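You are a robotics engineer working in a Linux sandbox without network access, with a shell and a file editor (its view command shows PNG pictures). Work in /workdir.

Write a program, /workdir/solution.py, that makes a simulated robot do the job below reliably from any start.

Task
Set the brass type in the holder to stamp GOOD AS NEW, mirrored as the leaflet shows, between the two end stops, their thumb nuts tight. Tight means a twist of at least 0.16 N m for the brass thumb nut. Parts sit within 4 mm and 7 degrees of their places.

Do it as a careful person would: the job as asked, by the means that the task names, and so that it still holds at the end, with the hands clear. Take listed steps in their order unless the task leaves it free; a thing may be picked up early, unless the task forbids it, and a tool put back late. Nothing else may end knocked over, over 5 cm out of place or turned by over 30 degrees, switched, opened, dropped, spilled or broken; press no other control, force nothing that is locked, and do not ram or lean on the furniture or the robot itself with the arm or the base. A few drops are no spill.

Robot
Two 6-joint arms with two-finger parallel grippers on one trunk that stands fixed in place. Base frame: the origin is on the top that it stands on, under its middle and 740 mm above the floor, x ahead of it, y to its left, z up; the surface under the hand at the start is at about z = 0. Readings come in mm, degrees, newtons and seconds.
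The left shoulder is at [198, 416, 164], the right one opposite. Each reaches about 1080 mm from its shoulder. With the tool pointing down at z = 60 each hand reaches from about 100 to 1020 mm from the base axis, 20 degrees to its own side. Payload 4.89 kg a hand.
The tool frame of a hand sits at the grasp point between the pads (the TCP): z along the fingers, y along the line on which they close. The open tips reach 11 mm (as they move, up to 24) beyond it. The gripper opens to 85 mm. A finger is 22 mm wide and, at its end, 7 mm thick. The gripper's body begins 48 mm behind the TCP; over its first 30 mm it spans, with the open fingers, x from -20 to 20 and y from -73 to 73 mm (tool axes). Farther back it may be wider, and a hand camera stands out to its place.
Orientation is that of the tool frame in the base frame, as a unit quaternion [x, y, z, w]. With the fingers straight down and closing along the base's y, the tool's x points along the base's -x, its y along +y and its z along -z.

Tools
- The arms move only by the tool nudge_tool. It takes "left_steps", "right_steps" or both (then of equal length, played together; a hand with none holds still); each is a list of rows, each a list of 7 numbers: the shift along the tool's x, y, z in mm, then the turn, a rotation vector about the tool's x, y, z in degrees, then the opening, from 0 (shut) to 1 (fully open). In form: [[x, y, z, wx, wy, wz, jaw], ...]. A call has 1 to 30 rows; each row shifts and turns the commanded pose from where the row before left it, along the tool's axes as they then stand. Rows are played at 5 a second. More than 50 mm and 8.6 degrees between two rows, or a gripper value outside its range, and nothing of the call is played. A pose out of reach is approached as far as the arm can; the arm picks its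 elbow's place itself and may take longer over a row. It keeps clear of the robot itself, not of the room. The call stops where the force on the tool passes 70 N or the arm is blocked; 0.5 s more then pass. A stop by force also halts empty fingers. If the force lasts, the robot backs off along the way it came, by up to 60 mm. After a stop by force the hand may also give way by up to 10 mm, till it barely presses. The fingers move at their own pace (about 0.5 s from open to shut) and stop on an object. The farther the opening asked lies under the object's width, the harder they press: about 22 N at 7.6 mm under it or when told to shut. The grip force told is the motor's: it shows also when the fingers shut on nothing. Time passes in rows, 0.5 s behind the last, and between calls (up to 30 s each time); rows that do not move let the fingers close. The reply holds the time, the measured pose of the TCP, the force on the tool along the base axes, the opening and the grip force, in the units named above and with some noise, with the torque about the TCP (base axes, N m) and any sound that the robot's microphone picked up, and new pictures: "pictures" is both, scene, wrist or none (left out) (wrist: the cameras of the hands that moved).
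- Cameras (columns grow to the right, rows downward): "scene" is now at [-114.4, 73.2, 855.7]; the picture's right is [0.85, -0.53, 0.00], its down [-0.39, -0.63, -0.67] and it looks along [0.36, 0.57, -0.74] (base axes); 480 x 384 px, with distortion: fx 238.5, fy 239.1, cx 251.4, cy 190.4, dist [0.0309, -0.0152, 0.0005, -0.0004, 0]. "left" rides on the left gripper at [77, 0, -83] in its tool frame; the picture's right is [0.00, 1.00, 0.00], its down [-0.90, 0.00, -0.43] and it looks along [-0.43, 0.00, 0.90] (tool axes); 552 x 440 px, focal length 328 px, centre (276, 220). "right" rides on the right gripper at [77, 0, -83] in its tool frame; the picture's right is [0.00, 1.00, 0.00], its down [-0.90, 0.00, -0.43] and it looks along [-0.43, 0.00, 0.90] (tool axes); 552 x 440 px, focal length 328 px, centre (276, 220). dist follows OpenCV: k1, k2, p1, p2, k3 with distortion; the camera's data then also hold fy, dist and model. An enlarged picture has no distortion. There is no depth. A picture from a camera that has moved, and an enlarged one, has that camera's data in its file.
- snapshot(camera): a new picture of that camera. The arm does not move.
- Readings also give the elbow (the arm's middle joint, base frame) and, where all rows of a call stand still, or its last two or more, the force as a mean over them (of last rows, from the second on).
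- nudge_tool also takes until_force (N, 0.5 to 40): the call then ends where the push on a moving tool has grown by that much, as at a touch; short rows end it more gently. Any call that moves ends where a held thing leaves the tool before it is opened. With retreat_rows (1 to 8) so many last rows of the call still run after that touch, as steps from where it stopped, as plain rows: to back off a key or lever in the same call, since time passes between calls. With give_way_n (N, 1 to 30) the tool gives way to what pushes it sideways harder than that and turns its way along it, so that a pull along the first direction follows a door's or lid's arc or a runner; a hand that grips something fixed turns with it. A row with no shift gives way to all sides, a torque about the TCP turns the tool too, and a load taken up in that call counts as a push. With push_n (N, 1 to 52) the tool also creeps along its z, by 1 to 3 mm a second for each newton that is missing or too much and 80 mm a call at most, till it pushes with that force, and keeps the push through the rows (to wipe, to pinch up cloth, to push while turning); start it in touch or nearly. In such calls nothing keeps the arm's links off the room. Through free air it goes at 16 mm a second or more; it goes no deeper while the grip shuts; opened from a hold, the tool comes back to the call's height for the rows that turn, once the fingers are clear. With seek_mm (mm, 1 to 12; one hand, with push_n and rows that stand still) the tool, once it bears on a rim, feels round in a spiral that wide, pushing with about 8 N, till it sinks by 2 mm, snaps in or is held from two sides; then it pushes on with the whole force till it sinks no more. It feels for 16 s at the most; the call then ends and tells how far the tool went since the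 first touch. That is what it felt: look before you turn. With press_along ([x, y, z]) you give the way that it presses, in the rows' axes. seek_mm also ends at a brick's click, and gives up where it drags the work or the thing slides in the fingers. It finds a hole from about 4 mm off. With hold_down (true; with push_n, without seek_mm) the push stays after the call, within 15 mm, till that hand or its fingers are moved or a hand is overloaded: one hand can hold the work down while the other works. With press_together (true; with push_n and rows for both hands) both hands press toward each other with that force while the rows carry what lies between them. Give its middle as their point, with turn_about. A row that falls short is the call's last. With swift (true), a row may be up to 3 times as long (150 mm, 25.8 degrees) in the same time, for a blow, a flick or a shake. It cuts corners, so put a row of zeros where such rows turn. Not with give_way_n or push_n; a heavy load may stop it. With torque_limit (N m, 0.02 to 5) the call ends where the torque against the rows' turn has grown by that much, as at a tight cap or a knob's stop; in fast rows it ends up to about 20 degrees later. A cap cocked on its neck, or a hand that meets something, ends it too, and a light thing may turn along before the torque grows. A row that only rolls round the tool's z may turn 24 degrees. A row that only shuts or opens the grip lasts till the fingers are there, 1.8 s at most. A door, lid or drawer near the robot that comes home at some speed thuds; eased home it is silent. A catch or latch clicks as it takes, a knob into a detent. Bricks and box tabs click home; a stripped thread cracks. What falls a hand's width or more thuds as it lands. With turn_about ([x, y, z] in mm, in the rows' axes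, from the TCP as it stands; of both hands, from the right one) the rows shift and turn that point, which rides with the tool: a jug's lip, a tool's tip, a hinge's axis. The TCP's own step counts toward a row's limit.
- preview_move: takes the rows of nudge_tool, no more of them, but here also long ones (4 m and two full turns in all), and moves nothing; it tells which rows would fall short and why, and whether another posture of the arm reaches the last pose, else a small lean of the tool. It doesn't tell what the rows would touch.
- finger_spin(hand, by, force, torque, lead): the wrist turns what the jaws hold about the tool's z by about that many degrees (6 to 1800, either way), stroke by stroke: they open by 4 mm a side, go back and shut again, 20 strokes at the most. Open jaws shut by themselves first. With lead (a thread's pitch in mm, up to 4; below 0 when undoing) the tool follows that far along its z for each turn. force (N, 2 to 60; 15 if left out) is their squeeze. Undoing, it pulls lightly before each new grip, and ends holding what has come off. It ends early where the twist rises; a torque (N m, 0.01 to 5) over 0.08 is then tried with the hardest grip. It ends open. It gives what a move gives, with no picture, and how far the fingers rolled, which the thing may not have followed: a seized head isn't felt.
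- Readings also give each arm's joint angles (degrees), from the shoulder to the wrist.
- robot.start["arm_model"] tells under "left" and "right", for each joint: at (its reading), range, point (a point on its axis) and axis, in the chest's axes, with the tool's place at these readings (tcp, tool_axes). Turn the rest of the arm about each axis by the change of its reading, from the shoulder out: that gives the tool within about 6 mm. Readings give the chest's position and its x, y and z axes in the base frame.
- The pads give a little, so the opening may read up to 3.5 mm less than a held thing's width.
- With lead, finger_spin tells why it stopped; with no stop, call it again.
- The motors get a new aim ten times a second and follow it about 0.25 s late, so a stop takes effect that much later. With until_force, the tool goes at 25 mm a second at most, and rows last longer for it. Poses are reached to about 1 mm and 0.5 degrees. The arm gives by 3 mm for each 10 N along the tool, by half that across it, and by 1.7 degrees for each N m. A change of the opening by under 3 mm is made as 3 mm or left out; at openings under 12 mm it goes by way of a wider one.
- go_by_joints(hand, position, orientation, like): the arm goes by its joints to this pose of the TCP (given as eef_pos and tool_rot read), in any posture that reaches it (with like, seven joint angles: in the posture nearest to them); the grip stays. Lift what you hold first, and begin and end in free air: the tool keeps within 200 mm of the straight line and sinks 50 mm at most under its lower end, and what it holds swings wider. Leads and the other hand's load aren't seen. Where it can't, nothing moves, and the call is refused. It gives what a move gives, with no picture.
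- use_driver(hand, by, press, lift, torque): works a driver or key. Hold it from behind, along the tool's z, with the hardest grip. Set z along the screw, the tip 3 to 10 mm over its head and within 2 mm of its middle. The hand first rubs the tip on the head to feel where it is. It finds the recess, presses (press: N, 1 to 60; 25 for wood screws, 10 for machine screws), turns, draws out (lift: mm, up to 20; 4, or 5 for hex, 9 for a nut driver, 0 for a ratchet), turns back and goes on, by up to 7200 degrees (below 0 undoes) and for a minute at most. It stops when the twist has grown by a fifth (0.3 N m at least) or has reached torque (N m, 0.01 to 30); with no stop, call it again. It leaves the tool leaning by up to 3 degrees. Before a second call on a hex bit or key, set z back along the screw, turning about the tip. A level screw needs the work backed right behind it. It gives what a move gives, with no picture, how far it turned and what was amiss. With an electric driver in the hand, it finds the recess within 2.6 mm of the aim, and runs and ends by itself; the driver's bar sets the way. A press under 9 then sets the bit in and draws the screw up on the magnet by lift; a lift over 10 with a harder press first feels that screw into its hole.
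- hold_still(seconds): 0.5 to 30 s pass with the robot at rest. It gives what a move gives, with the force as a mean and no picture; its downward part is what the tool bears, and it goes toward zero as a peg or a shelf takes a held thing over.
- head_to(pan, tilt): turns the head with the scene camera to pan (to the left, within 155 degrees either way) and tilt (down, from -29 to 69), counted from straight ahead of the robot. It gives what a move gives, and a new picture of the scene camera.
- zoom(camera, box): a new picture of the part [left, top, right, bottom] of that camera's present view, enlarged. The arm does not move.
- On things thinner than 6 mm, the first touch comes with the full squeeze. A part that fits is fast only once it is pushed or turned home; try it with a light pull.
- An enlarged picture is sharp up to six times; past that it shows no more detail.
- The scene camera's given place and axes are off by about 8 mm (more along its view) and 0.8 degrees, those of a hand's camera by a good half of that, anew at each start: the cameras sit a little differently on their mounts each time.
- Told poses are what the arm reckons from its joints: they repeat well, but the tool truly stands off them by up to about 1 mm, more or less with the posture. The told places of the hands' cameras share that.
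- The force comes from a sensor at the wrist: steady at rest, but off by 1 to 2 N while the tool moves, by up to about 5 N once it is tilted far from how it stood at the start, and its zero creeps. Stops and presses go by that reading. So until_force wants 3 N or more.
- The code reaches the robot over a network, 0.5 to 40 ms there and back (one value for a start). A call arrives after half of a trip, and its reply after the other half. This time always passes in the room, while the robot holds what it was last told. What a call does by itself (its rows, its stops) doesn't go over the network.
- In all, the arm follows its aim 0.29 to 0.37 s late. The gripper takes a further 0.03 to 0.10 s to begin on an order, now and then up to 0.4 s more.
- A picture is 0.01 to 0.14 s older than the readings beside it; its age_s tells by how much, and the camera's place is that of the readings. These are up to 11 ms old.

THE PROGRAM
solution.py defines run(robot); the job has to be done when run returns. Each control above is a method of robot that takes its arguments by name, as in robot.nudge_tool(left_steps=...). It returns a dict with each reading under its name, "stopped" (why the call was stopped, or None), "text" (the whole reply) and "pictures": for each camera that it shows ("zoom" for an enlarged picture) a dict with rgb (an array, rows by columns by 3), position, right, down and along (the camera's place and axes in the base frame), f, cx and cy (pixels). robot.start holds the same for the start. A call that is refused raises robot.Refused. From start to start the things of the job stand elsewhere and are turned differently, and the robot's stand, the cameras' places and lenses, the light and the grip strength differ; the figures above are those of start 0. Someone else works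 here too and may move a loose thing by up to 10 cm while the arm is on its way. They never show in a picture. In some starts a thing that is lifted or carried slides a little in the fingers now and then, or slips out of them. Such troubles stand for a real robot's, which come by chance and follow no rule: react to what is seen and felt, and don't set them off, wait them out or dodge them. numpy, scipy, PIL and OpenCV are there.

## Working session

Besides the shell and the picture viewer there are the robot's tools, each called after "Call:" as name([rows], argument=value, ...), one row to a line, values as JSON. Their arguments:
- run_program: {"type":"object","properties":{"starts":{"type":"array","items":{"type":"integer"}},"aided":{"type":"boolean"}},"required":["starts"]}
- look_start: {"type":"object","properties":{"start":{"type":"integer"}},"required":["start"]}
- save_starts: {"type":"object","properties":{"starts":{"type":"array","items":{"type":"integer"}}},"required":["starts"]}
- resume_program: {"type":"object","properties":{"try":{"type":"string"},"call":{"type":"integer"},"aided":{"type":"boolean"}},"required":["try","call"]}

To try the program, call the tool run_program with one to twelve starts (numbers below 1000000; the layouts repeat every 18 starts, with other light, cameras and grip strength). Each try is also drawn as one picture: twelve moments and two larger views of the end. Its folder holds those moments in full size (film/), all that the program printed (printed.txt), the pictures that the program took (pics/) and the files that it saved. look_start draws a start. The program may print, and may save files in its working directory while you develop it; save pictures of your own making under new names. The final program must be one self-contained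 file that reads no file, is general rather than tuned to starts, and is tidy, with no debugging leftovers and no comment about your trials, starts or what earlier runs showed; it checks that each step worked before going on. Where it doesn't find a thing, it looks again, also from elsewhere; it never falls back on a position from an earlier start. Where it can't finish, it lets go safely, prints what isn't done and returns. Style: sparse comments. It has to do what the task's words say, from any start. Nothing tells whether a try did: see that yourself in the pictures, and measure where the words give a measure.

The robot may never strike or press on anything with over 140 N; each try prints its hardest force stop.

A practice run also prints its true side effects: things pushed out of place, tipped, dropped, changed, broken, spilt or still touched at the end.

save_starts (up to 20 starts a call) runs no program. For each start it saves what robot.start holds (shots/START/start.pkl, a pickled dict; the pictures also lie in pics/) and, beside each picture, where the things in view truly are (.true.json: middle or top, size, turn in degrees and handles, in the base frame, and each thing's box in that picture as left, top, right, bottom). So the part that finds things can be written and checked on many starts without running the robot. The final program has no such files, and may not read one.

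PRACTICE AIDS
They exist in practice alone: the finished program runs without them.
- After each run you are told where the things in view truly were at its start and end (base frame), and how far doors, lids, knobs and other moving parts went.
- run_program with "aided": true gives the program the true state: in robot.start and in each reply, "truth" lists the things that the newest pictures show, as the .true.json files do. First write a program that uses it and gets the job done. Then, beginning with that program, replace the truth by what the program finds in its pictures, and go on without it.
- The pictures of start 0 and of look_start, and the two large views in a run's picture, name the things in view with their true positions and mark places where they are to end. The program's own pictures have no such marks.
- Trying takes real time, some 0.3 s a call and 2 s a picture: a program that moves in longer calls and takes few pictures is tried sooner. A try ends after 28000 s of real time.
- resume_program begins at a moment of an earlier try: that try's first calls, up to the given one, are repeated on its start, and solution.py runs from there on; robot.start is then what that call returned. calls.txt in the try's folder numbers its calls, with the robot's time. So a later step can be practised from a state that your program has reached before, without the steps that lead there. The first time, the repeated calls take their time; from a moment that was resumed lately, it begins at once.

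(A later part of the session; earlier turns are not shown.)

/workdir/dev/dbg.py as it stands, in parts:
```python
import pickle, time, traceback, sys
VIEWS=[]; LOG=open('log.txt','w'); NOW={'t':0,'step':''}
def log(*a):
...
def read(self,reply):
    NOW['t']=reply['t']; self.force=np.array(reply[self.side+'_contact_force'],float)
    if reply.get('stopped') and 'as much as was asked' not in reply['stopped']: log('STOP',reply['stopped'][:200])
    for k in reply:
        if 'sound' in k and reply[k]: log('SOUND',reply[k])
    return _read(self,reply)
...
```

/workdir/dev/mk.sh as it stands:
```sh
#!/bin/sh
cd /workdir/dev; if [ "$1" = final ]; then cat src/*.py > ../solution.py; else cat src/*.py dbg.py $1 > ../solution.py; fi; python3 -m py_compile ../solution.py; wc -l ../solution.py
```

```bash
cd /workdir/dev; cat src/f_search.py src/g_plan.py
```

```text
# ---------------------------------------------------------------- parts that have fallen

CUBE_TURNS = Rotation.create_group("O").as_matrix()


def covered(view, hulls):
    mask = np.zeros((HEIGHT, WIDTH), np.uint8)
    for corners in hulls:
        if (view.camera().inv()(corners)[:, 2] > 10).all():
            cv2.fillConvexPoly(mask, outline(view.project(corners)), 1)
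    return mask > 0


def evidence(view, kind, holder, others):
    """For each pixel from -1 to 1: whether it has the colour of such a part."""
    if kind == "stop":
        value = np.where(view.yellow < 0.3, np.clip((4.3 - view.light) / 0.3, -1, 1), -1)
    else:
        wood = view.yellow[(view.yellow > 0.3) & (view.yellow < 0.56) & (view.light > 4.3)]
        level = np.median(wood) + 0.08 if len(wood) > 0.12 * WIDTH * HEIGHT else 0.36
        value = np.clip((view.yellow - level) / 0.07, -1, 1)
        if kind in LETTERS:
            plate = covered(view, [Box(holder * Pose([0, y, 4]), [76, 52, 8]).corners() for y in range(-127, 130, 51)])
            value = np.where(view.light < 3.8, np.maximum(value, np.where(plate, 0.1, 0.7)), value)
    known = covered(view, [part.pose(part.hull()) for part in others]) | (view.gripper > 0)
    value = np.where(known, 0, value).astype(np.float32)
    value[[0, -1]] = value[:, [0, -1]] = -0.3
    return cv2.GaussianBlur(value, (0, 0), 3)


def rough_poses(views, kind, point, holder, others):
    """Poses near the point in which the part best covers the pixels of its colour in all the views."""
    rng = np.random.default_rng(0)
    points, normals = facets(kind)
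    images = [evidence(view, kind, holder, others) for view in views]
    p, R = point + rng.normal(0, 12, (3000, 3)), Rotation.random(3000, rng).as_matrix()
    for spread in (6, 5, 4, 3, 2.5, 2, 1.5, 1.2, 1, 0.7, 0.5):
        there, outward = p[:, None] + points @ R.transpose(0, 2, 1), normals @ R.transpose(0, 2, 1)
        score = -30 * np.maximum(-there[..., 2].min(1), 0) - 10 * np.maximum(np.linalg.norm(p - point, axis=1) - 20, 0)
        for view, image in zip(views, images):
            way = view.camera().p - p
            area = np.maximum(np.einsum("nkj,nj->nk", outward, way / np.linalg.norm(way, axis=1, keepdims=True)), 0)
            u, v = np.moveaxis(np.clip(view.project(there).round(), 0, [WIDTH - 1, HEIGHT - 1]).astype(int), -1, 0)
            score += (area * image[v, u]).sum(1)
        best = np.argsort(-score)[:200]
        kept = p[best], R[best]
        p = np.vstack([kept[0], np.repeat(kept[0], 6, 0) + rng.normal(0, spread, (1200, 3))])
        jolts = Rotation.from_rotvec(rng.normal(0, spread / 14, (1200, 3))).as_matrix()
        R = np.vstack([kept[1], jolts @ np.repeat(kept[1], 6, 0)])
    poses = []
    for pose in map(Pose, *kept):
        if len(poses) < 3 and all(abs(q.R.T @ pose.R).max(0).min() < 0.96 for q in poses):
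            poses.append(pose)
    return poses


def fitted_freely(part, views, boxes):
    about = Pose(part.pose.p)
    local = about.inv() * part.pose
    sights = [(view, part.edges(view, boxes), lambda x: (about * small_move(x) * local, None)) for view in views]
    x, _ = fit_edges(sights, np.zeros(6), [3, 3, 3, 12, 12, 12], (3, 2, 1.5, 1))
    part = part.moved(about * small_move(x) * local)
    scores = [part.fitted(view, (1, 1, 0.5, 0, 0, 0), (1, 0.7), boxes=boxes).score for view in views]
    part.score = 0.7 * np.mean(scores) + 0.3 * min(scores)
    return part


def locate(views, kind, point, holder, others, found):
    """The part of that kind near the point, in any attitude. Its rivals are the attitudes that fit nearly as well."""
    boxes = holder_boxes(holder) + [part.box for part in others]
    body = Pose(-UP * RELIEF / 2 * (kind in LETTERS))
    size = SIZES[kind] - UP * RELIEF * (kind in LETTERS)
    turns = [R for R in CUBE_TURNS if abs(abs(R) @ size - size).max() < 4.1][:1 if kind == "nut" else None]
    rough = rough_poses(views, kind, point, holder, others)
    poses = [pose * body * Pose(R=R) * body.inv() for pose in rough for R in turns]
    in_channel = [holder * Pose([0, holder.inv()(point)[1] + y, FLOOR_Z + SIZES[kind][2] / 2]) for y in (-5, 0, 5)]
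    poses += [pose for pose in [p.pose for p in found if p.kind == kind] + in_channel if norm(pose.p - point) < 35]
    part, *rest = sorted((fitted_freely(Part(kind, pose), views, boxes) for pose in poses), key=lambda p: -p.score)
    part.rivals = [p for p in rest if kind in LETTERS and p.score > part.score - 0.25]
    return part.reversed() if kind == "nut" and part.pose.R[2, 2] < 0 else part


# ---------------------------------------------------------------- planning

LINE = ["G", "O", "O", "D", "space", "A", "S", "space", "N", "E", "W"]
TIP_HEIGHTS = {"stop": 5.8, "nut": 2.6}
RIM_Z, MOST_TILT = 12.0, 55.0
LEAFLET_X, LEAFLET_LEAN = 165, 0.7


def leaflet_steps():
    """Each part with its place in the holder, in the leaflet's order."""
    def end(s):
        return [Part("stop", Pose([0, s * (STUD_Y + HOLE_Y), FLOOR_Z + 5.5], rz(90 + 90 * s))),
                Part("nut", Pose([0, s * STUD_Y, FLOOR_Z + 16.5]))]

    line, y = [], 0.4 - LINE_END
    for kind in LINE:
        _, width, height = SIZES[kind]
        line.append(Part(kind, Pose([0, y + width / 2, FLOOR_Z + height / 2])))
        y += width + 0.15
    return end(-1) + line + end(1)


def tool_at(tips, R, width):
    return Pose(tips - R[:, 2] * tip_reach(width), R)


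def room(tool, opening, points):
    """The least distance between the gripper and the points."""
    points = tool.inv()(points)
    points = points[np.linalg.norm(points + [0, 0, 80], axis=1) < 150]
    return min(float(box.distance(points).min(initial=50)) for box in gripper_boxes(opening))


def lowest(tool, opening):
    return min(tool(box.corners())[:, 2].min() for box in finger_boxes(opening))


def clears_leaflet(holder, tool, width):
    """The leaflet leans back from a line behind the holder."""
    inverse = holder.inv()
    corners = inverse(tool(np.vstack([box.corners() for box in gripper_boxes(width + 10)])))
    return (corners @ [1, 0, -LEAFLET_LEAN]).max() < max(LEAFLET_X, inverse(tool([0, 0, 24]))[0] + 24)


def above(pose):
    return pose.at_height(max(pose.p[2] + 20, CARRY_Z))


class Grip:
    """One way to take a part: the tool's pose, the part's width between the pads, and the opening to come with."""

    def __init__(self, part, pick, width, opening):
        self.part, self.pick, self.width, self.opening = part, pick, width, opening

    @property
    def held(self):
        return self.part.moved(self.pick.inv() * self.part.pose)


class Plan:
    """A grip, the hand for it, and where it puts the part: in its place (final) or on the bench."""

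    def __init__(self, hand, grip, drop, final):
        (self.arm, self.flipped), self.grip, self.drop, self.final = hand, grip, drop, final


def standing_tilts(held):
    """Tilts of the tool from which the held part settles on a face, each after the quarter turns it then lacks."""
    options = []
    for up in np.vstack([held.pose.R.T, -held.pose.R.T]):
        tilt = float(np.degrees(np.arctan2(up[0], -up[2])))
        topples = 40 if held.kind == "nut" and abs(up @ held.pose.R[:, 2]) > 0.5 else 12
        if abs(up[1]) < 0.5 and -32 < tilt < MOST_TILT + topples:
            options.append((held.moved(Pose(R=tool_axes(0, tilt) @ held.pose.R)).turns_to_go, min(tilt, MOST_TILT)))
    return sorted(options, key=lambda option: (option[0], abs(option[1]))) or [(3, 0.0)]


def looking_down_on(spot, yaw):
    return Pose(spot * [1, 1, 0] + rz(yaw) @ [-30, 0, CARRY_Z + 5], tool_axes(yaw))


class Planner:
    def __init__(self, bench):
        self.bench = bench
        self.barred = []

    def hands(self):
        """The arms and postures, the present one first."""
        right, left = self.bench.arms
        hands = [(right, False), (left, False), (left, True)]
        return sorted(hands, key=lambda hand: hand != (self.bench.arm, self.bench.arm.flipped))

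    def bar(self, arm, pose):
        self.barred.append(((arm, arm.flipped), pose))

    def reaches(self, hand, pose):
        if any(h == hand and norm(p.p - pose.p) < 12 and np.trace(p.R.T @ pose.R) > 2.95 for h, p in self.barred):
            return False
        arm, flipped = hand
        nearest = 190 if flipped else np.interp(pose.p[2], [25, 50, 100], [245, 221, 190])
        if not nearest < norm(pose([0, 0, -200])[:2] - arm.base) < 980:
            return False
        q = arm.joints(pose, flipped)
        if q is None or arm.joints(above(pose), flipped) is None:
            return False
        wrist = self.bench.holder.inv()([*arm.forward(q)[2][3:5], pose([0, 0, -242])])
        return wrist[:, 2].min() > 150 and (wrist @ [1, 0, -LEAFLET_LEAN]).max() < LEAFLET_X - 85

    def grip(self, part, pick, width, points):
        """The grip, if the fingers get round the part."""
        if clears_leaflet(self.bench.holder, pick, width) and room(pick, width, points) > 0.5:
            for side in (6, 4.5, 3):
                if all(room(pick.shifted(UP * z), width + 2 * side, points) > side / 2 for z in (0, 10)):
                    return Grip(part, pick, width, width + 2 * side)
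        return None

    def cost(self, plan):
        pick, now = plan.grip.pick, plan.arm.pose
        yaw = yaw_tilt(pick.R)[0]
        there = norm(now.p[:2] - pick.p[:2]) < 25 and abs(wrap(yaw_tilt(now.R)[0] - yaw)) < 16
        wrist = max(abs(plan.arm.joints(p, plan.flipped)[5]) for p in (pick, plan.drop))
        return -200 * there - 15 * (plan.grip.opening - plan.grip.width) + wrist / 2 + abs(wrap(yaw - 180)) / 3

    def direct(self, part, place, hand):
        """Plans that take the part straight to its place."""
        width, points = part.size[0], self.bench.obstacles(part)
        tips = vec(0, 0, TIP_HEIGHTS.get(part.kind, RIM_Z) - part.size[2] / 2)
        if part.kind in LINE:
            tips[1] = 12.5 - part.size[1] / 2
        plans = []
        for pose, yaw in itertools.product(part.twins(), (270,) if part.kind == "nut" else (270, 90)):
            if pose.R[2, 2] < LEVEL:
                continue
            pose = Pose([*pose.p[:2], part.ground + part.size[2] / 2], rz(pose.yaw))
            tool = tool_at(tips, tool_axes(yaw), width)
            grip = self.reaches(hand, pose * tool) and self.grip(part.moved(pose), pose * tool, width, points)
            goals = [self.bench.holder * place.pose * Pose(R=rz(a)) * tool
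                     for a in ((0, 180, -90, 90) if part.kind == "nut" else (0,))]
            drop = grip and next((goal for goal in goals if self.reaches(hand, goal)), None)
            if drop:
                plans.append(Plan(hand, grip, drop, True))
        return sorted(plans, key=self.cost)

    def ways_to_grip(self, part):
        """Tool axes and widths for any attitude of the part, those that bring it nearest to upright first."""
        ways = []
        for pose in part.twins()[:6] if part.kind == "nut" else [part.pose]:
            for across, s, tilt in itertools.product(range(3), (1, -1), (0, -25, 20, 35)):
                closing = s * pose.R[:, across]
                if abs(closing[2]) < 0.62:
                    lean = -np.degrees(np.arcsin(closing[2]))
                    R = tool_axes(heading(closing) + 90) @ turn([lean, 0, 0]) @ turn([0, tilt, 0])
                    turns, end_tilt = standing_tilts(part.moved(Pose(R=R.T @ pose.R)))[0]
                    rank = 100 * turns + abs(tilt) + 60 * abs(closing[2]) + 30 * (part.size[across] > 30)
                    ways.append((rank, part.moved(pose), R, part.size[across], end_tilt, turns))
        return sorted(ways, key=lambda way: way[0])

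    def grip_with(self, part, R, width, end_tilt, points, areas):
        """The fullest grip with these tool axes that keeps the fingers off the ground, here and at the drop."""
        skin = part.box.skin(2)
        if part.kind == "nut":
            skin = skin[np.linalg.norm(part.pose.inv()(skin)[:, :2], axis=1) < part.size[0] / 2 + 1.5]
        face = (skin - part.pose.p) @ R
        face = face[face[:, 1] > width / 2 - 0.6]
        cell = 200 / len(face) if part.kind == "nut" else 4
        centred = tool_at(part.pose.p, R, width)
        end = Pose(R=tool_axes(0, end_tilt) @ R.T) * Pose(-part.pose.p)
        low = lowest(centred, width + 12)
        spare = lowest(end * centred, width) - end(part.pose(part.hull()))[:, 2].min()
        floor, options = part.ground + (5 if part.ground == BOARD_Z else 1.5), []
        for x, z in grid(np.arange(-12, 12.1), np.arange(-6, 9.1)):
            shift = R @ [x, 0, z]
            area = cell * ((abs(face[:, 0] - x) < 11) & (face[:, 2] < z)).sum()
            clear = low + shift[2] > floor and spare + end.R[2] @ shift > 1.5
            if clear and areas[0] < area <= areas[1]:
                options.append((min(area, 200) + 60 * (low + shift[2] > RIM_Z + 0.5) - abs(x), centred.shifted(shift)))
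        near = points[part.box.distance(points) < 25]
        options.sort(key=lambda option: -option[0])
        picks = (pick for _, pick in options if room(pick, width + 6, near) > 1.5)
        return next(filter(None, (self.grip(part, pick, width, points) for pick in itertools.islice(picks, 12))), None)

    def grips(self, part, hand, most_turns):
        """Grips with much of the pads on the part come first."""
        points, ways = self.bench.obstacles(part), self.ways_to_grip(part)
        for turns, areas in itertools.product(range(most_turns + 1), ((90, np.inf), (55, 90))):
            for _, twin, R, width, end_tilt, _ in (way for way in ways if way[-1] == turns):
                if self.reaches(hand, tool_at(part.pose.p, R, width)):
                    grip = self.grip_with(twin, R, width, end_tilt, points, areas)
                    if grip and self.reaches(hand, grip.pick):
                        yield grip

    def detours(self, part, place, hand):
        """Plans that stand the part on a free spot of the bench, turned over if it needs that."""
        for grip in itertools.islice(self.grips(part, hand, max(part.turns_to_go - 1, 0) + part.fallen), 5):
            drop = self.useful_drop(hand, grip.held, place)
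            if drop:
                yield Plan(hand, grip, drop, False)

    def drops(self, hand, held, tilt):
        """Poses of the tool that stand the held part on a free spot, each with the part as it then stands."""
        for spot in self.bench.free_spots():
            points = self.bench.obstacles(held.moved(Pose(spot)))
            for yaw in (270, 90, 180, 225, 135, 315, 45, 0):
                tool = Pose(R=tool_axes(yaw, tilt))
                part = held.moved(tool * held.pose)
                shift = spot + UP * part.height / 2 - part.pose.p
                tool = tool.shifted(shift)
                if (self.reaches(hand, tool) and self.reaches(hand, looking_down_on(spot, yaw))
                        and clears_leaflet(self.bench.holder, tool, 25) and room(tool, 40, points) > 8):
                    yield tool, part.moved(part.pose.shifted(shift)).settled()

    def useful_drop(self, hand, held, place):
        """The first of the drops from which the part can go on towards its place, or None."""
        for tool, part in itertools.islice(self.drops(hand, held, standing_tilts(held)[0][1]), 48):
            for other in self.hands():
                if part.upright:
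                    onward = self.direct(part, place, other)
                else:
                    onward = next(self.grips(part, other, part.turns_to_go - 1), None)
                if onward:
                    return tool
        return None

    def plain_drop(self, hand, held):
        tilt = min((tilt for _, tilt in standing_tilts(held)), key=abs)
        return next((tool for tool, _ in self.drops(hand, held, tilt)), None)

    def plan(self, parts, place):
        """The best plan for one of the parts, and that part."""
        for way, hand, part in itertools.product((self.direct, self.detours), self.hands(), parts):
            for plan in way(part, place, hand):
                return plan, part
        raise Failed(f"no hand gets at the {place.kind} at {parts[0].pose.p.round()}")
```

```bash
cd /workdir/dev; cat src/h_bench.py
```

```text
# ---------------------------------------------------------------- what is known of the bench


STATIONS = [(-30, 0), (-30, -250), (110, -250), (110, 0), (110, 250), (-30, 250)]
FAR_STATIONS = [(40, 420), (40, 125), (40, -125), (40, -420), (-130, -150), (-130, 150)]
SPOTS = np.array(sorted(grid(np.r_[-130:-79:25, -60:61:30, 80:156:25], np.r_[-400:401:25], [0]),
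                        key=lambda spot: norm(spot - [40, 0, 0])))
DISC = np.vstack([Edges().circle([0, 0, 0], r, r).points for r in (6, 12, 18, 24, 30)])


def overhead(x, y, z=400):
    return looking_at(vec(x, y, 0), 180, z, tilt=20, slant=20)


class Bench:
    def __init__(self, robot):
        self.arms = [Arm(robot, side) for side in ("right", "left")]
        self.holder = None
        self.parts, self.placed, self.rejected = [], [], []
        self.empty = np.zeros(len(SPOTS), bool)

    def use(self, arm, flipped=False):
        """Puts the other arm out of the way and makes this one ready."""
        for other in self.arms:
            if other is not arm and not other.parked:
                other.park()
        self.arm = arm
        fresh = arm.parked
        arm.unpark()
        if fresh and self.holder:
            x, y, _ = self.holder.p
            arm.travel(overhead(max(x, 320), min(y, 250) if arm.side == "right" else max(y, 200)), HIGH_Z)
            if not arm.calibrated:
                calibrate(arm)
        arm.set_wrist(flipped)

    def arms_in_turn(self):
        return sorted(self.arms, key=lambda arm: arm is not self.arm)

    def look_from(self, pose, arms=None):
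        """Takes whichever arm can reach the pose there. Says whether one could."""
        for arm in arms or self.arms_in_turn():
            if arm.joints(pose) is not None:
                self.use(arm)
                path = arm.find_path(pose, level=pose.p[2])
                if path:
                    arm.jaw = 1.0
                    arm.follow(path)
                    return True
        return False

    def find_holder(self):
        for x, y in itertools.product((290, 380), (150, 550, 350, -150, 800)):
            if self.look_from(overhead(x, y, 450)):
                if not self.arm.calibrated:
                    calibrate(self.arm)
                    self.look_from(overhead(x, y, 450))
                self.holder = spot_holder(self.arm.snap())
                if self.holder and self.measure_holder():
                    return
        raise Failed("the holder was not found")

    def measure_holder(self):
        self.holder = self.holder.at_height(0)
        if not self.look_from(overhead(*self.holder([30, 0, 0])[:2], 330)):
            return False
        self.holder = spot_holder(self.arm.snap()) or self.holder
        sights = []
        for s in (-1, 1):
            view = self.arm.zoom_on(self.holder([0, s * 100, 20]), 130)
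            edges = in_sight(view, holder_edges(), self.holder, holder_boxes(self.holder))
            sights.append((view, edges, lambda x: (adjusted(self.holder, x), None)))
        x, share = fit_edges(sights, np.zeros(4), [4, 4, 3, 1], (2, 1.5, 1, 0.7))
        self.holder = adjusted(self.holder, x).at_height(0)
        return share > 0.45

    def set_parts(self):
        return [place.moved(self.holder * place.pose) for place in self.placed]

    def on_holder(self, point, margin=0):
        x, y, _ = self.holder.inv()(point)
        return bool(abs(x) < 36 + margin and abs(y) < HOLDER_END + margin)

    def notice(self, view, expected=()):
        """Takes the loose parts in the picture into the list, and strikes those that have gone."""
        self.chart(view)
        settled = self.set_parts() + [p for p in self.parts if p.fallen]
        expected = [*expected, *(p for p in self.parts if not p.fallen and p.clear)]
        found = [p for p in find_parts(view, self.holder, expected) if abs(self.holder.inv()(p.pose.p)[0]) < 320
                 and view.inside(p.pose.p, margin=12) and all(apart(p, q) > 11 for q in settled)]
        eye = view.camera().p
        for old in [p for p in self.parts if not p.fallen]:
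            new = min(found, key=lambda p: apart(p, old), default=None)
            if new and apart(new, old) < 12:
                same = new.kind == old.kind and apart(new, old) < 5
                if same:
                    new.eyes = old.eyes
                if new.score < old.score - 0.15:
                    found.remove(new)
                    if same:
                        old.seen_from(eye)
                else:
                    self.parts.remove(old)
            elif view.shows(old.box.corners(6)).all():
                old.score -= 0.35
                if old.score < 0.3:
                    self.parts.remove(old)
        for new in found:
            new.seen_from(eye)
        self.parts += found
        return found

    def add(self, part):
        """Takes in a part of which there is no doubt."""
        part.eyes, part.score = [UP, -UP], 1.0
        part.fallen = not part.upright or part.ground > 0
        self.parts = [p for p in self.parts if apart(p, part) > 12] + [part]
        return part

    def candidates(self, kind):
        """The parts of that kind, the likeliest first."""
        sure = [p for p in self.parts if p.kind == kind and (p.fallen or self.plausible(p))]
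        return sorted(sure, key=lambda p: -min(p.score, 0.75) - 0.3 * min(len(p.eyes), 2) - p.fallen)

    def plausible(self, part):
        """The leaflet, the holder and other work on the bench have shapes that can pass for parts in one view."""
        x, y, z = self.holder.inv()(part.pose.p)
        if part.score < 0.7 and any(p.kind == part.kind and apart(p, part) < 15 for p in self.rejected):
            return False
        if self.on_holder(part.pose.p):
            return part.sure and part.kind != "stop" and abs(x) > 22 and z < FLOOR_Z
        return part.sure or (x < 150 and abs(y) < 400)

    def look_over(self, station):
        views = []
        if self.look_from(overhead(*self.holder([*station, 0])[:2])):
            views = [self.arm.zoom(uv, 1.75) for uv in itertools.product((158, 394), (126, 270))]
        for view in views:
            self.notice(view)
        return views

    def survey(self, wanted, stations):
        for station in stations:
            if all(sum(p.sure for p in self.candidates(kind)) >= wanted.count(kind) for kind in wanted):
                return
            self.look_over(station)

    def look_round(self, point):
        """Pictures of the point from all sides."""
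        views, poses = [], [Pose(point * [1, 1, 0] + rz(yaw) @ [40, 0, max(point[2], 25) + 85], tool_axes(yaw))
                            for yaw in (270, 180, 90, 0, 225, 135, 315, 45)]
        for arm, enough in zip(self.arms_in_turn(), (4, 3)):
            for pose in [pose for pose in poses if clears_leaflet(self.holder, pose, 75)]:
                if len(views) < enough and self.look_from(pose, [arm]):
                    views.append(arm.zoom_on(point, 110))
                    poses.remove(pose)
        return views

    def identify(self, views, kind, point):
        """The part of that kind near the point, or None if there is none or another kind fits better."""
        if len(views) < 2:
            return None
        others = [p for p in self.parts if 18 < norm(p.pose.p - point) < 90 and len(p.eyes) > 1] + self.set_parts()
        found = [p for view in views[:2] for p in find_parts(view, self.holder)]
        part = locate(views, kind, point, self.holder, others, found)
        if part.score < dict(space=0.55, nut=0.55, stop=0.3).get(kind, 0.38):
            return None
        point = part.pose.p
        found = [p for p in found if norm(p.pose.p - point) < 10]
        rivals = [p for p in found if p.face_up and p.kind != kind]
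        if kind != "stop":
            rivals += [locate(views, k, point, self.holder, others, found) for k in ("space", "nut") if k != kind]
        beaten = any(p.score > max(0.6, part.score) and norm(p.pose.p - point) < 10 for p in rivals)
        return None if beaten else part

    def search(self, kind, near):
        """Finds a part that has fallen or gone missing, first round the place where it last was."""
        known, tried = [p for p in self.parts if len(p.eyes) > 1] + self.set_parts(), []
        x, y, _ = self.holder.inv()(near)
        for stations in ([(np.clip(x, -80, 110), y + side) for side in (-50, 50)], STATIONS, FAR_STATIONS):
            spots = [view.on_plane(uv.mean(0), 35 if self.on_holder(view.on_plane(uv.mean(0), 35)) else 14)
                     for station in stations for view in self.look_over(station)
                     for uv, kinds in patches(view) if (kind == "stop") == ("stop" in kinds)]
            new = [p for p in self.parts if p.kind == kind and (p.score > 0.55 or p.face_up)
                   and all(apart(p, q) > 10 for q in known)]
            plain = [p for p in new if p.upright and p.sure and not self.on_holder(p.pose.p, 12)]
            if plain:
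                return self.add(max(plain, key=lambda p: p.score))
            spots = [s for s in spots if sum(norm(s - t) < 12 for t in spots) > 1 and self.holder.inv()(s)[0] < 220]
            spots.sort(key=lambda s: norm(s - near) + 250 * any(p.box.distance(s) < 7 for p in known))
            guess = [vec(*near[:2], 35)] * self.on_holder(near, 20)
            spots = [p.pose.p for p in new] + spots[:1] + guess + spots[1:]
            for _ in range(4):
                spot = next((s for s in spots if all(norm(s - t) > 22 for t in tried)), None)
                if spot is not None:
                    tried.append(spot)
                    part = self.identify(self.look_round(spot), kind, spot)
                    if part and all(norm(part.pose.p - p.pose.p) > 8 for p in self.set_parts()):
                        return self.add(part)
        return None

    def obstacles(self, part):
        """Points on everything round that part which the gripper has to keep off."""
        others = [p for p in self.parts if p is not part and 11 < apart(p, part) < 280] + self.set_parts()
        points = [p.box.skin(3) for p in others] + [self.holder(holder_skin())]
        for base in [arm.base for arm in self.arms] + [vec(0, 0)]:
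            points += [Edges().circle([*base, z], 84, 40).points for z in range(0, 241, 15)]
        return np.vstack(points)

    def lane(self, start, goal):
        """Points that lead beside the holder, so that nothing is carried along above it."""
        a, b = self.holder.inv()([start, goal])
        x = 62 * np.sign(b[0] if abs(b[0]) > 40 else a[0] + 0.01)
        via = []
        if abs(a[1]) > 160 and a[0] / x < 1:
            via.append([x, np.clip(a[1], -175, 175), 0])
        if abs(b[0]) <= 40:
            via.append([x, b[1], 0])
        return self.holder(via) if via else ()

    def chart(self, view):
        """Notes at which spots the picture shows nothing but the bench."""
        discs = self.holder(SPOTS[:, None] + DISC)
        shown = view.shows(discs).all(1)
        light, yellow = (sample(view.blurred(c, 2), view.project(discs[shown])) for c in ("light", "yellow"))
        self.empty[shown] = (light.min(1) > 4.45) & (abs(yellow).max(1) < 0.17)

    def bare(self, spot):
        return self.empty[np.linalg.norm(self.holder(SPOTS) - spot, axis=1).argmin()]

    def free_spots(self):
        for spot in self.holder(SPOTS[self.empty]):
            crowded = any(norm(p.pose.p[:2] - spot[:2]) < 38 + p.size.max() / 2 for p in self.parts)
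            if not crowded and not self.on_holder(spot, 42):
                yield spot
```

```bash
cd /workdir/dev; cat src/i_job.py
```

```text
# ---------------------------------------------------------------- the job

NUT_PITCH, NUT_TORQUE = 1.0, 0.25
STEP_SECONDS = 1500


class Job:
    def __init__(self, robot):
        self.robot = robot
        self.bench = Bench(robot)
        self.planner = Planner(self.bench)
        self.steps = leaflet_steps()
        self.holders = {}
        self.held, self.grip_width = None, 0.0
        self.lost_at = self.doubted = None
        self.visits = 0

    @property
    def arm(self):
        return self.bench.arm

    @property
    def holder(self):
        """The holder as the present arm and posture last saw it."""
        return self.holders.get((self.arm.side, self.arm.flipped), self.bench.holder)

    def choose(self, kind):
        """The parts of that kind that are surest."""
        bench = self.bench
        if self.lost_at is not None:
            near, self.lost_at = self.lost_at, None
            bench.search(kind, near)
        if not bench.candidates(kind):
            bench.survey([kind], STATIONS + FAR_STATIONS)
        if not bench.candidates(kind) and not bench.search(kind, bench.holder.p):
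            raise Failed(f"no {kind} was found")
        first, *rest = bench.candidates(kind)
        return [first] + [p for p in rest[:1] if p.sure and not first.fallen]

    def hiding(self, part):
        near = [p for p in self.bench.set_parts() if apart(p, part) < 80]
        return holder_boxes(self.holder) + [Box(p.pose, p.size - 0.5) for p in near]

    def glance(self, part):
        """The part as it is seen now from above it, or None."""
        bench = self.bench
        if part.fallen:
            view, boxes = self.arm.zoom_on(part.pose.p, 80), self.hiding(part)
            fits = (p.fitted(view, (3, 3, 0.5, 0, 0, 5), boxes=boxes) for p in [part] + part.rivals)
            return next((bench.add(seen) for seen in fits if seen.score > 0.3), None)
        for span in (105, 330):
            found = bench.notice(self.arm.zoom_on(part.pose.p, span), [part])
            found = [p for p in found if p.kind == part.kind and p.clear]
            if found:
                seen = min(found, key=lambda p: apart(p, part))
                seen.eyes = seen.eyes + part.eyes
                return seen
        return None

    def look_at(self, part):
        """The part as it lies now, or None. Where there is doubt, it is looked at from all sides."""
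        bench = self.bench
        bench.parts.remove(part)
        seen = self.glance(part)
        if seen:
            agrees = seen.face_up or (apart(seen, part) < 4 and (part.fallen or abs(seen.height - part.height) < 1))
            doubt = part is self.doubted or not agrees
        else:
            doubt = part.sure
        point = (seen or part).pose.p
        located = doubt and bench.identify(bench.look_round(point), part.kind, point)
        if located:
            return bench.add(located)
        if not seen:
            bench.rejected.append(part)
            self.lost_at = part.pose.p if part.sure else None
        return seen

    def plan(self, parts, place):
        try:
            return self.planner.plan(parts, place)
        except Failed:
            if parts[0].fallen:
                self.bench.parts.remove(parts[0])
                self.lost_at = parts[0].pose.p
            else:
                for station in STATIONS:
                    self.bench.look_over(station)
            raise

    def way_to(self, plan):
        """The path to above the part, if the robot allows the whole plan."""
        arm, pick = self.arm, plan.grip.pick
        if abs(arm.width - plan.grip.opening) > 4:
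            arm.set_opening(plan.grip.opening)
        path = arm.find_path(above(pick), then=[pick])
        onward = path and arm.path(plan.drop, start=above(pick))
        if onward and arm.allows(path + onward):
            return path
        self.planner.bar(arm, plan.drop if path else pick)
        return None

    def approach(self, place):
        """Brings a hand above a part for the place. Returns the plan and the part, or None to plan anew.
        A grip that is come to again and again without being taken is given up for another."""
        plan, part = self.plan(self.choose(place.kind), place)
        self.bench.use(plan.arm, plan.flipped)
        arm, path = self.arm, self.way_to(plan)
        if not path:
            return None
        self.visits += 1
        if self.visits % 5 == 0:
            self.planner.bar(arm, plan.grip.pick)
            return None
        arm.follow(path)
        part = self.look_at(part)
        if part is None:
            return None
        plan, part = self.plan([part], place)
        there = arm.pose.inv() * above(plan.grip.pick)
        if (plan.arm, plan.flipped) != (arm, arm.flipped) or norm(there.p) > 20 or np.trace(there.R) < 2.6:
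            return None
        return (plan, part) if self.way_to(plan) else None

    def take(self, grip):
        arm, part, pick = self.arm, grip.part, grip.pick
        arm.jaw = grip.opening / 85
        arm.move(pick.shifted(UP * (part.height + 6)))
        seen = part.fitted(arm.zoom_on(part.pose.p, 60), (2, 2, 0.6, 0, 0, 3), boxes=self.hiding(part))
        if seen.score < 0.25:
            raise Failed(f"the {part.kind} has been moved")
        shift = (seen.pose.p - part.pose.p) * [1, 1, 0]
        pick = pick.shifted(shift)
        if norm(shift) > 1:
            arm.move(pick.shifted(UP * (part.height + 3)), settle=1)
        touched = arm.move(pick, step=5, until_force=6)
        if not touched and norm(arm.pose.p - pick.p) > 1.3:
            touched = arm.move(pick, until_force=6)
        if touched or norm(arm.pose.p - pick.p) > 1.8:
            self.planner.bar(arm, pick)
            raise Failed(f"the fingers do not get round the {part.kind}")
        arm.set_opening(0)
        if not grip.width - 4 < arm.width < grip.width + (1.5 if part.upright else 3):
            arm.set_opening(max(grip.opening, arm.width + 6))
            self.planner.bar(arm, pick)
            raise Failed(f"the grip on the {part.kind} is wrong")
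        self.held = part.moved(Pose(arm.pose.inv()(part.pose.p + shift) * [1, 0, 1], grip.held.pose.R))
        self.grip_width = arm.width

    def carry(self, motion, *args, **options):
        """Makes a motion and checks that the part is still in the fingers."""
        try:
            return motion(*args, **options)
        finally:
            if self.held and self.arm.width < self.grip_width - 3:
                kind, self.lost_at, self.held = self.held.kind, self.arm.pose(self.held.pose.p), None
                raise Failed(f"the {kind} slipped out of the fingers")

    def carry_to(self, goal):
        self.carry(self.arm.travel, goal, via=self.bench.lane(self.arm.pose.p, goal.p))

    def release(self):
        self.held = None
        self.arm.set_opening(self.grip_width + 9)

    def put_down(self, drop=None, place=None):
        """Stands the held part on the bench, once a new picture shows the spot free."""
        arm, held, planner = self.arm, self.held, self.planner
        hand = arm, arm.flipped
        for _ in range(6):
            drop = drop or (place and planner.useful_drop(hand, held, place)) or planner.plain_drop(hand, held)
            if drop is None:
                break
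            spot = drop(held.pose.p) * [1, 1, 0]
            lookout = looking_down_on(spot, yaw_tilt(drop.R)[0])
            if arm.find_path(lookout, then=[above(drop), drop]):
                self.carry_to(lookout)
                view = arm.snap()
                view.held = [held.box]
                self.bench.notice(view)
                if self.bench.bare(spot):
                    self.carry(arm.travel, drop.shifted(UP * 12))
                    self.carry(arm.move, drop.shifted(-UP * 5), step=1.2, until_force=4)
                    part = self.bench.add(held.moved(arm.pose * held.pose).settled())
                    self.doubted = None if part.upright else part
                    self.release()
                    arm.move(above(arm.pose))
                    return
            planner.bar(arm, drop)
            drop = None
        raise Failed(f"there is no free spot for the {held.kind}")

    def refit_holder(self, view, hiding):
        holder = self.holder
        boxes = holder_boxes(holder) + hiding + [Box(holder * p.pose, p.size) for p in self.bench.placed]
        edges = in_sight(view, holder_edges(), holder, boxes)
        off_stud = abs(edges.points[:, 0]) > 5
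        end_in_sight = (off_stud & (abs(edges.tangents[:, 0]) > 0.7)).sum() >= 12
        span = np.arange(-2.5, 2.6, 0.5)
        shifts = grid(span, span if end_in_sight else [0], [0])
        score = edge_score(view, edges.where(off_stud), holder, shifts @ holder.R.T, 0.5) - 0.01 * abs(shifts[:, 1])
        sight = (view, edges.where(off_stud | end_in_sight), lambda x: (adjusted(holder, x), None))
        x, share = fit_edges([sight], np.r_[shifts[score.argmax()], 0], [2, 1.5 if end_in_sight else 0.01, 0.7, 0.4],
                             (1.5, 1.2, 0.8, 0.6))
        if share < 0.35:
            raise Failed("the holder is not clearly seen")
        if share > 0.7:
            self.holders[self.arm.side, self.arm.flipped] = adjusted(holder, x).at_height(0)

    def refit_held(self, view):
        """Allows for the part having slid in the fingers."""
        part = self.held.moved(view.tool * self.held.pose)
        seen = part.fitted(view, (2.5, 0.3, 1.5, 0.3, 5, 0.5), frame=view.tool.R)
        if seen.score < 0.45:
            starts = [part.moved(part.pose.shifted(view.tool.R @ s)) for s in grid([0, 3], [0], [-3, 0, 3, 6, 9])]
            fits = [p.fitted(view, (2.5, 0.3, 1.5, 0.3, 8, 0.5), frame=view.tool.R) for p in starts]
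            seen = max(fits + [seen], key=lambda p: p.score - 0.06 * apart(p, part))
        if seen.score < 0.25:
            raise Failed(f"the {part.kind} is not clearly seen in the fingers")
        self.held = seen.moved(view.tool.inv() * seen.pose)
        if part.kind == "stop" and seen.reversed().fitted(view, frame=view.tool.R).score > seen.score + 0.1:
            self.held = self.held.reversed()
            raise Failed("the stop has its hole at the other end")
        return seen

    def aim(self, place, drop):
        """Looks at the held part and the holder together. Returns the tool's pose that sets it, and where it looked."""
        arm = self.arm
        inward = drop.R[:, 0] @ (self.holder([0, np.sign(place.pose.p[1]) * STUD_Y, 0]) - drop.p)
        lookout = drop.shifted(UP * 34 - drop.R[:, 0] * (0 if place.kind in LINE else 28 - inward))
        if not arm.find_path(lookout):
            lookout = drop.shifted(UP * 34)
        if norm(arm.pose.p[:2] - lookout.p[:2]) > 50:
            self.carry_to(lookout)
        else:
            self.carry(arm.travel, lookout)
        view = arm.zoom_on(arm.pose([12, 0, 35]), 95)
        seen = self.refit_held(view)
        self.refit_holder(view, [seen.box])
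        goal = self.holder * place.pose
        goal = goal * Pose(R=rz(90 * round(wrap(seen.pose.yaw - goal.yaw) / 90)))
        return goal * self.held.pose.inv(), lookout

    def lower(self, tool, rise):
        """Brings the part from that far above the pose down until it bears. Returns how much too high it stands."""
        arm, held = self.arm, self.held
        if room(tool, self.grip_width - 3, self.bench.obstacles(held.moved(tool * held.pose))) < -0.5:
            raise Failed(f"the {held.kind} sits askew in the fingers")
        self.carry(arm.move, tool.shifted(UP * (rise + 8)), settle=1)
        self.carry(arm.move, tool.shifted(UP * (rise + 2)))
        if norm((arm.pose.p - tool.p)[:2]) > 2:
            self.planner.bar(arm, tool)
            raise Failed(f"the {arm.side} arm does not reach the place of the {held.kind}")
        if rise < 10 or not self.carry(arm.move, tool.shifted(UP * 2.5), step=2, settle=1, until_force=11):
            self.carry(arm.move, tool.shifted(-UP * 4), step=0.8, until_force=4)
        return arm.pose.p[2] - tool.p[2]

    def seek(self):
        self.carry(self.arm.play, [self.arm.pose], push_n=9, seek_mm=3)

    def caught(self):
        """Whether the held part resists a light pull."""
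        self.arm.rest()
        return bool(self.carry(self.arm.move, self.arm.pose.shifted(UP * 10), step=1.5, until_force=12))

    def set_block(self, place, drop):
        arm = self.arm
        for attempt in range(3):
            tool, lookout = self.aim(place, drop)
            along = self.holder.R[:, 1]
            gap = 2.5 + attempt if place.kind in LINE else 0.3 * np.sign(place.pose.p[1])
            if self.lower(tool.shifted(along * gap), 23) > 2.5 and place.kind == "stop":
                self.seek()
            if arm.pose.p[2] < tool.p[2] + 2.5:
                break
        else:
            raise Failed(f"the {place.kind} does not go down into its place")
        if place.kind in LINE:
            home = tool.shifted(-along * (0.7 if place.kind == LINE[-1] else 0.0))
            self.carry(arm.move, home.at_height(arm.pose.p[2] + 0.5), step=1, until_force=4)
        self.release()
        arm.move(arm.pose.shifted(UP * 25), settle=0)
        self.check(place, lookout)

    def set_nut(self, place, drop):
        for _ in range(3):
            tool, lookout = self.aim(place, drop)
            on_thread = tool.shifted(UP * 6)
            if self.lower(on_thread, 6) > 3:
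                self.seek()
            high = self.arm.pose.p[2] - on_thread.p[2]
            if high < -2.5 and not self.caught():
                self.held = self.held.reversed()
                raise Failed("the nut does not take the thread this way up")
            if high < 3:
                return self.tighten(place, lookout)
        raise Failed("the nut does not go on its stud")

    def tighten(self, place, lookout, regripped=False):
        arm, self.held = self.arm, None
        for _ in range(4):
            reply = self.robot.finger_spin(hand=arm.side, by=1800, force=20, torque=NUT_TORQUE, lead=NUT_PITCH)
            stopped = arm.read(reply)["stopped"] or ""
            if stopped:
                break
        arm.set_opening(33)
        arm.move(arm.pose.shifted(UP * 25), settle=0)
        self.check(place, lookout)
        if "rose to the torque" not in stopped:
            nut = place.moved(self.holder * place.pose)
            off_thread = regripped and (not stopped or "shut on nothing" in stopped)
            self.bench.add(nut.reversed() if off_thread else nut)
            raise Failed("the nut does not get tight")

    def seated(self, place, view):
        part = place.moved(self.holder * place.pose)
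        boxes = [Box(self.holder * p.pose, p.size - 0.5) for p in self.bench.placed if p is not place]
        boxes += holder_boxes(self.holder)
        seen = part.fitted(view, (1, 3, 1, 0, 0, 3), frame=self.holder.R, boxes=boxes)
        return seen.score > 0.35 and self.in_place(seen, place)

    def in_place(self, part, place):
        offs = [(self.holder * place.pose).inv() * pose for pose in part.twins()]
        most = 20 if place.kind == "nut" else 5
        return any(norm(off.p) < 3.0 and off.R[2, 2] > LEVEL and abs(off.yaw) < most for off in offs)

    def check(self, place, lookout):
        arm, point = self.arm, self.holder(place.pose.p)
        arm.jaw = 33 / 85
        arm.travel(lookout)
        if self.seated(place, arm.zoom_on(point, 80)):
            return
        views = self.bench.look_round(point)
        if 2 * sum(self.seated(place, view) for view in views) > len(views):
            return
        found = self.bench.identify(views, place.kind, point)
        if found is None:
            self.lost_at = point
        elif self.in_place(found, place):
            return
        else:
            self.bench.add(found)
        raise Failed(f"the {place.kind} is not in its place")

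    def attempt(self, place):
        """One go at the step. Says whether the part is then in its place."""
        plan, part = self.approach(place) or (None, None)
        if plan is None:
            return False
        self.doubted, self.visits = part, 0
        self.take(plan.grip)
        self.bench.parts.remove(part)
        if plan.final and place.kind == "nut" and norm((self.holder(place.pose.p) - part.pose.p)[:2]) < 7:
            self.tighten(place, above(self.arm.pose), regripped=True)
            return True
        self.carry(self.arm.rise, above(self.arm.pose).p[2])
        if plan.final:
            (self.set_nut if place.kind == "nut" else self.set_block)(place, plan.drop)
        else:
            self.put_down(plan.drop, place)
        return plan.final

    def free_hand(self):
        """Lifts the hand clear, and stands what it holds on the bench."""
        self.carry(self.arm.rise, CARRY_Z)
        if self.held:
            self.put_down()

    def do_step(self, place):
        troubles, deadline = 0, self.arm.time + STEP_SECONDS
        for _ in range(120):
            try:
                self.free_hand()
                if self.attempt(place):
                    return
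            except (Failed, self.robot.Refused) as trouble:
                print(trouble)
                troubles += 1
                if troubles % 4 == 0:
                    self.planner.barred.clear()
                if troubles > 20 or self.arm.time > deadline:
                    break
        raise Failed(f"the {place.kind} could not be set")

    def inspect(self):
        """Looks along the finished line. Returns the letters and nuts that are not seen in their places."""
        unseen = [p for p in self.steps if p.kind in LETTERS or p.kind == "nut"]
        for y, x in itertools.product((70, -70), (0, 30)):
            lookout = overhead(*self.holder([x, y, 0])[:2], 260)
            if any(p.pose.p[1] * y >= 0 for p in unseen) and self.bench.look_from(lookout):
                for view in (self.arm.zoom_on(self.holder([0, y + s, 40]), 90) for s in (-40, 40)):
                    self.refit_holder(view, [])
                    unseen = [p for p in unseen if not self.seated(p, view)]
        return unseen

    def work(self):
        bench = self.bench
        for arm in bench.arms:
            arm.rise(HIGH_Z)
        bench.find_holder()
        bench.survey([p.kind for p in self.steps], STATIONS)
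        for place in self.steps:
            self.do_step(place)
            bench.placed.append(place)
            self.planner.barred.clear()
        for place in self.inspect():
            print(f"the last look does not show the {place.kind} in its place")

    def give_up(self, trouble):
        print(f"{trouble}; not set:", ", ".join(p.kind for p in self.steps if p not in self.bench.placed) or "nothing")
        for _ in range(3):
            try:
                self.free_hand()
                break
            except (Failed, self.robot.Refused) as more:
                print(more)
        if self.held:
            self.arm.move(self.arm.pose.at_height(15), step=3, until_force=5)
            self.release()
        self.arm.rise(CARRY_Z + 50)


def run(robot):
    job = Job(robot)
    try:
        job.work()
    except (Failed, robot.Refused) as trouble:
        job.give_up(trouble)
```

```bash
cd /workdir/dev; python3 - <<'E'
s=open('dbg.py').read()
s=s.replace("""    NOW['t']=reply['t'];""","""    if reply['t']>LIMIT: raise KeyboardInterrupt('sim time')
    NOW['t']=reply['t'];""")
s=s.replace("VIEWS=[];","LIMIT=3000; VIEWS=[];")
open('dbg.py','w').write(s)
E
awk 'length>120{print FILENAME": "FNR}' src/*.py; ./mk.sh; cat lg.sh x7.py; nproc; free -g
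```

```text
2192 ../solution.py
#!/bin/sh
# lg.sh RUN
for d in /workdir/runs/$1_start*; do echo "=== $d"; grep -E "FAILED|PRINT|locate|search|SOUND|Error|check .* False|FORCED|seek|end real" $d/log.txt | cut -c1-170 | head -${2:-30}; echo "   bars $(grep -c ' bar ' $d/log.txt) detours $(grep -c DETOUR $d/log.txt)"; done

_do2=Job.do_step
def do2(self,place):
    if place is self.steps[1]:
        b=self.bench; nuts=b.candidates('nut')
        for n in nuts[1:]: b.parts.remove(n)
        b.add(nuts[0].reversed()); log('FORCED nut flip')
    return _do2(self,place)
Job.do_step=do2
SLIP=0.04; RNG=np.random.default_rng(23)
2
               total        used        free      shared  buff/cache   available
Mem:               3           0           2           0           1           3
Swap:              0           0           0
```

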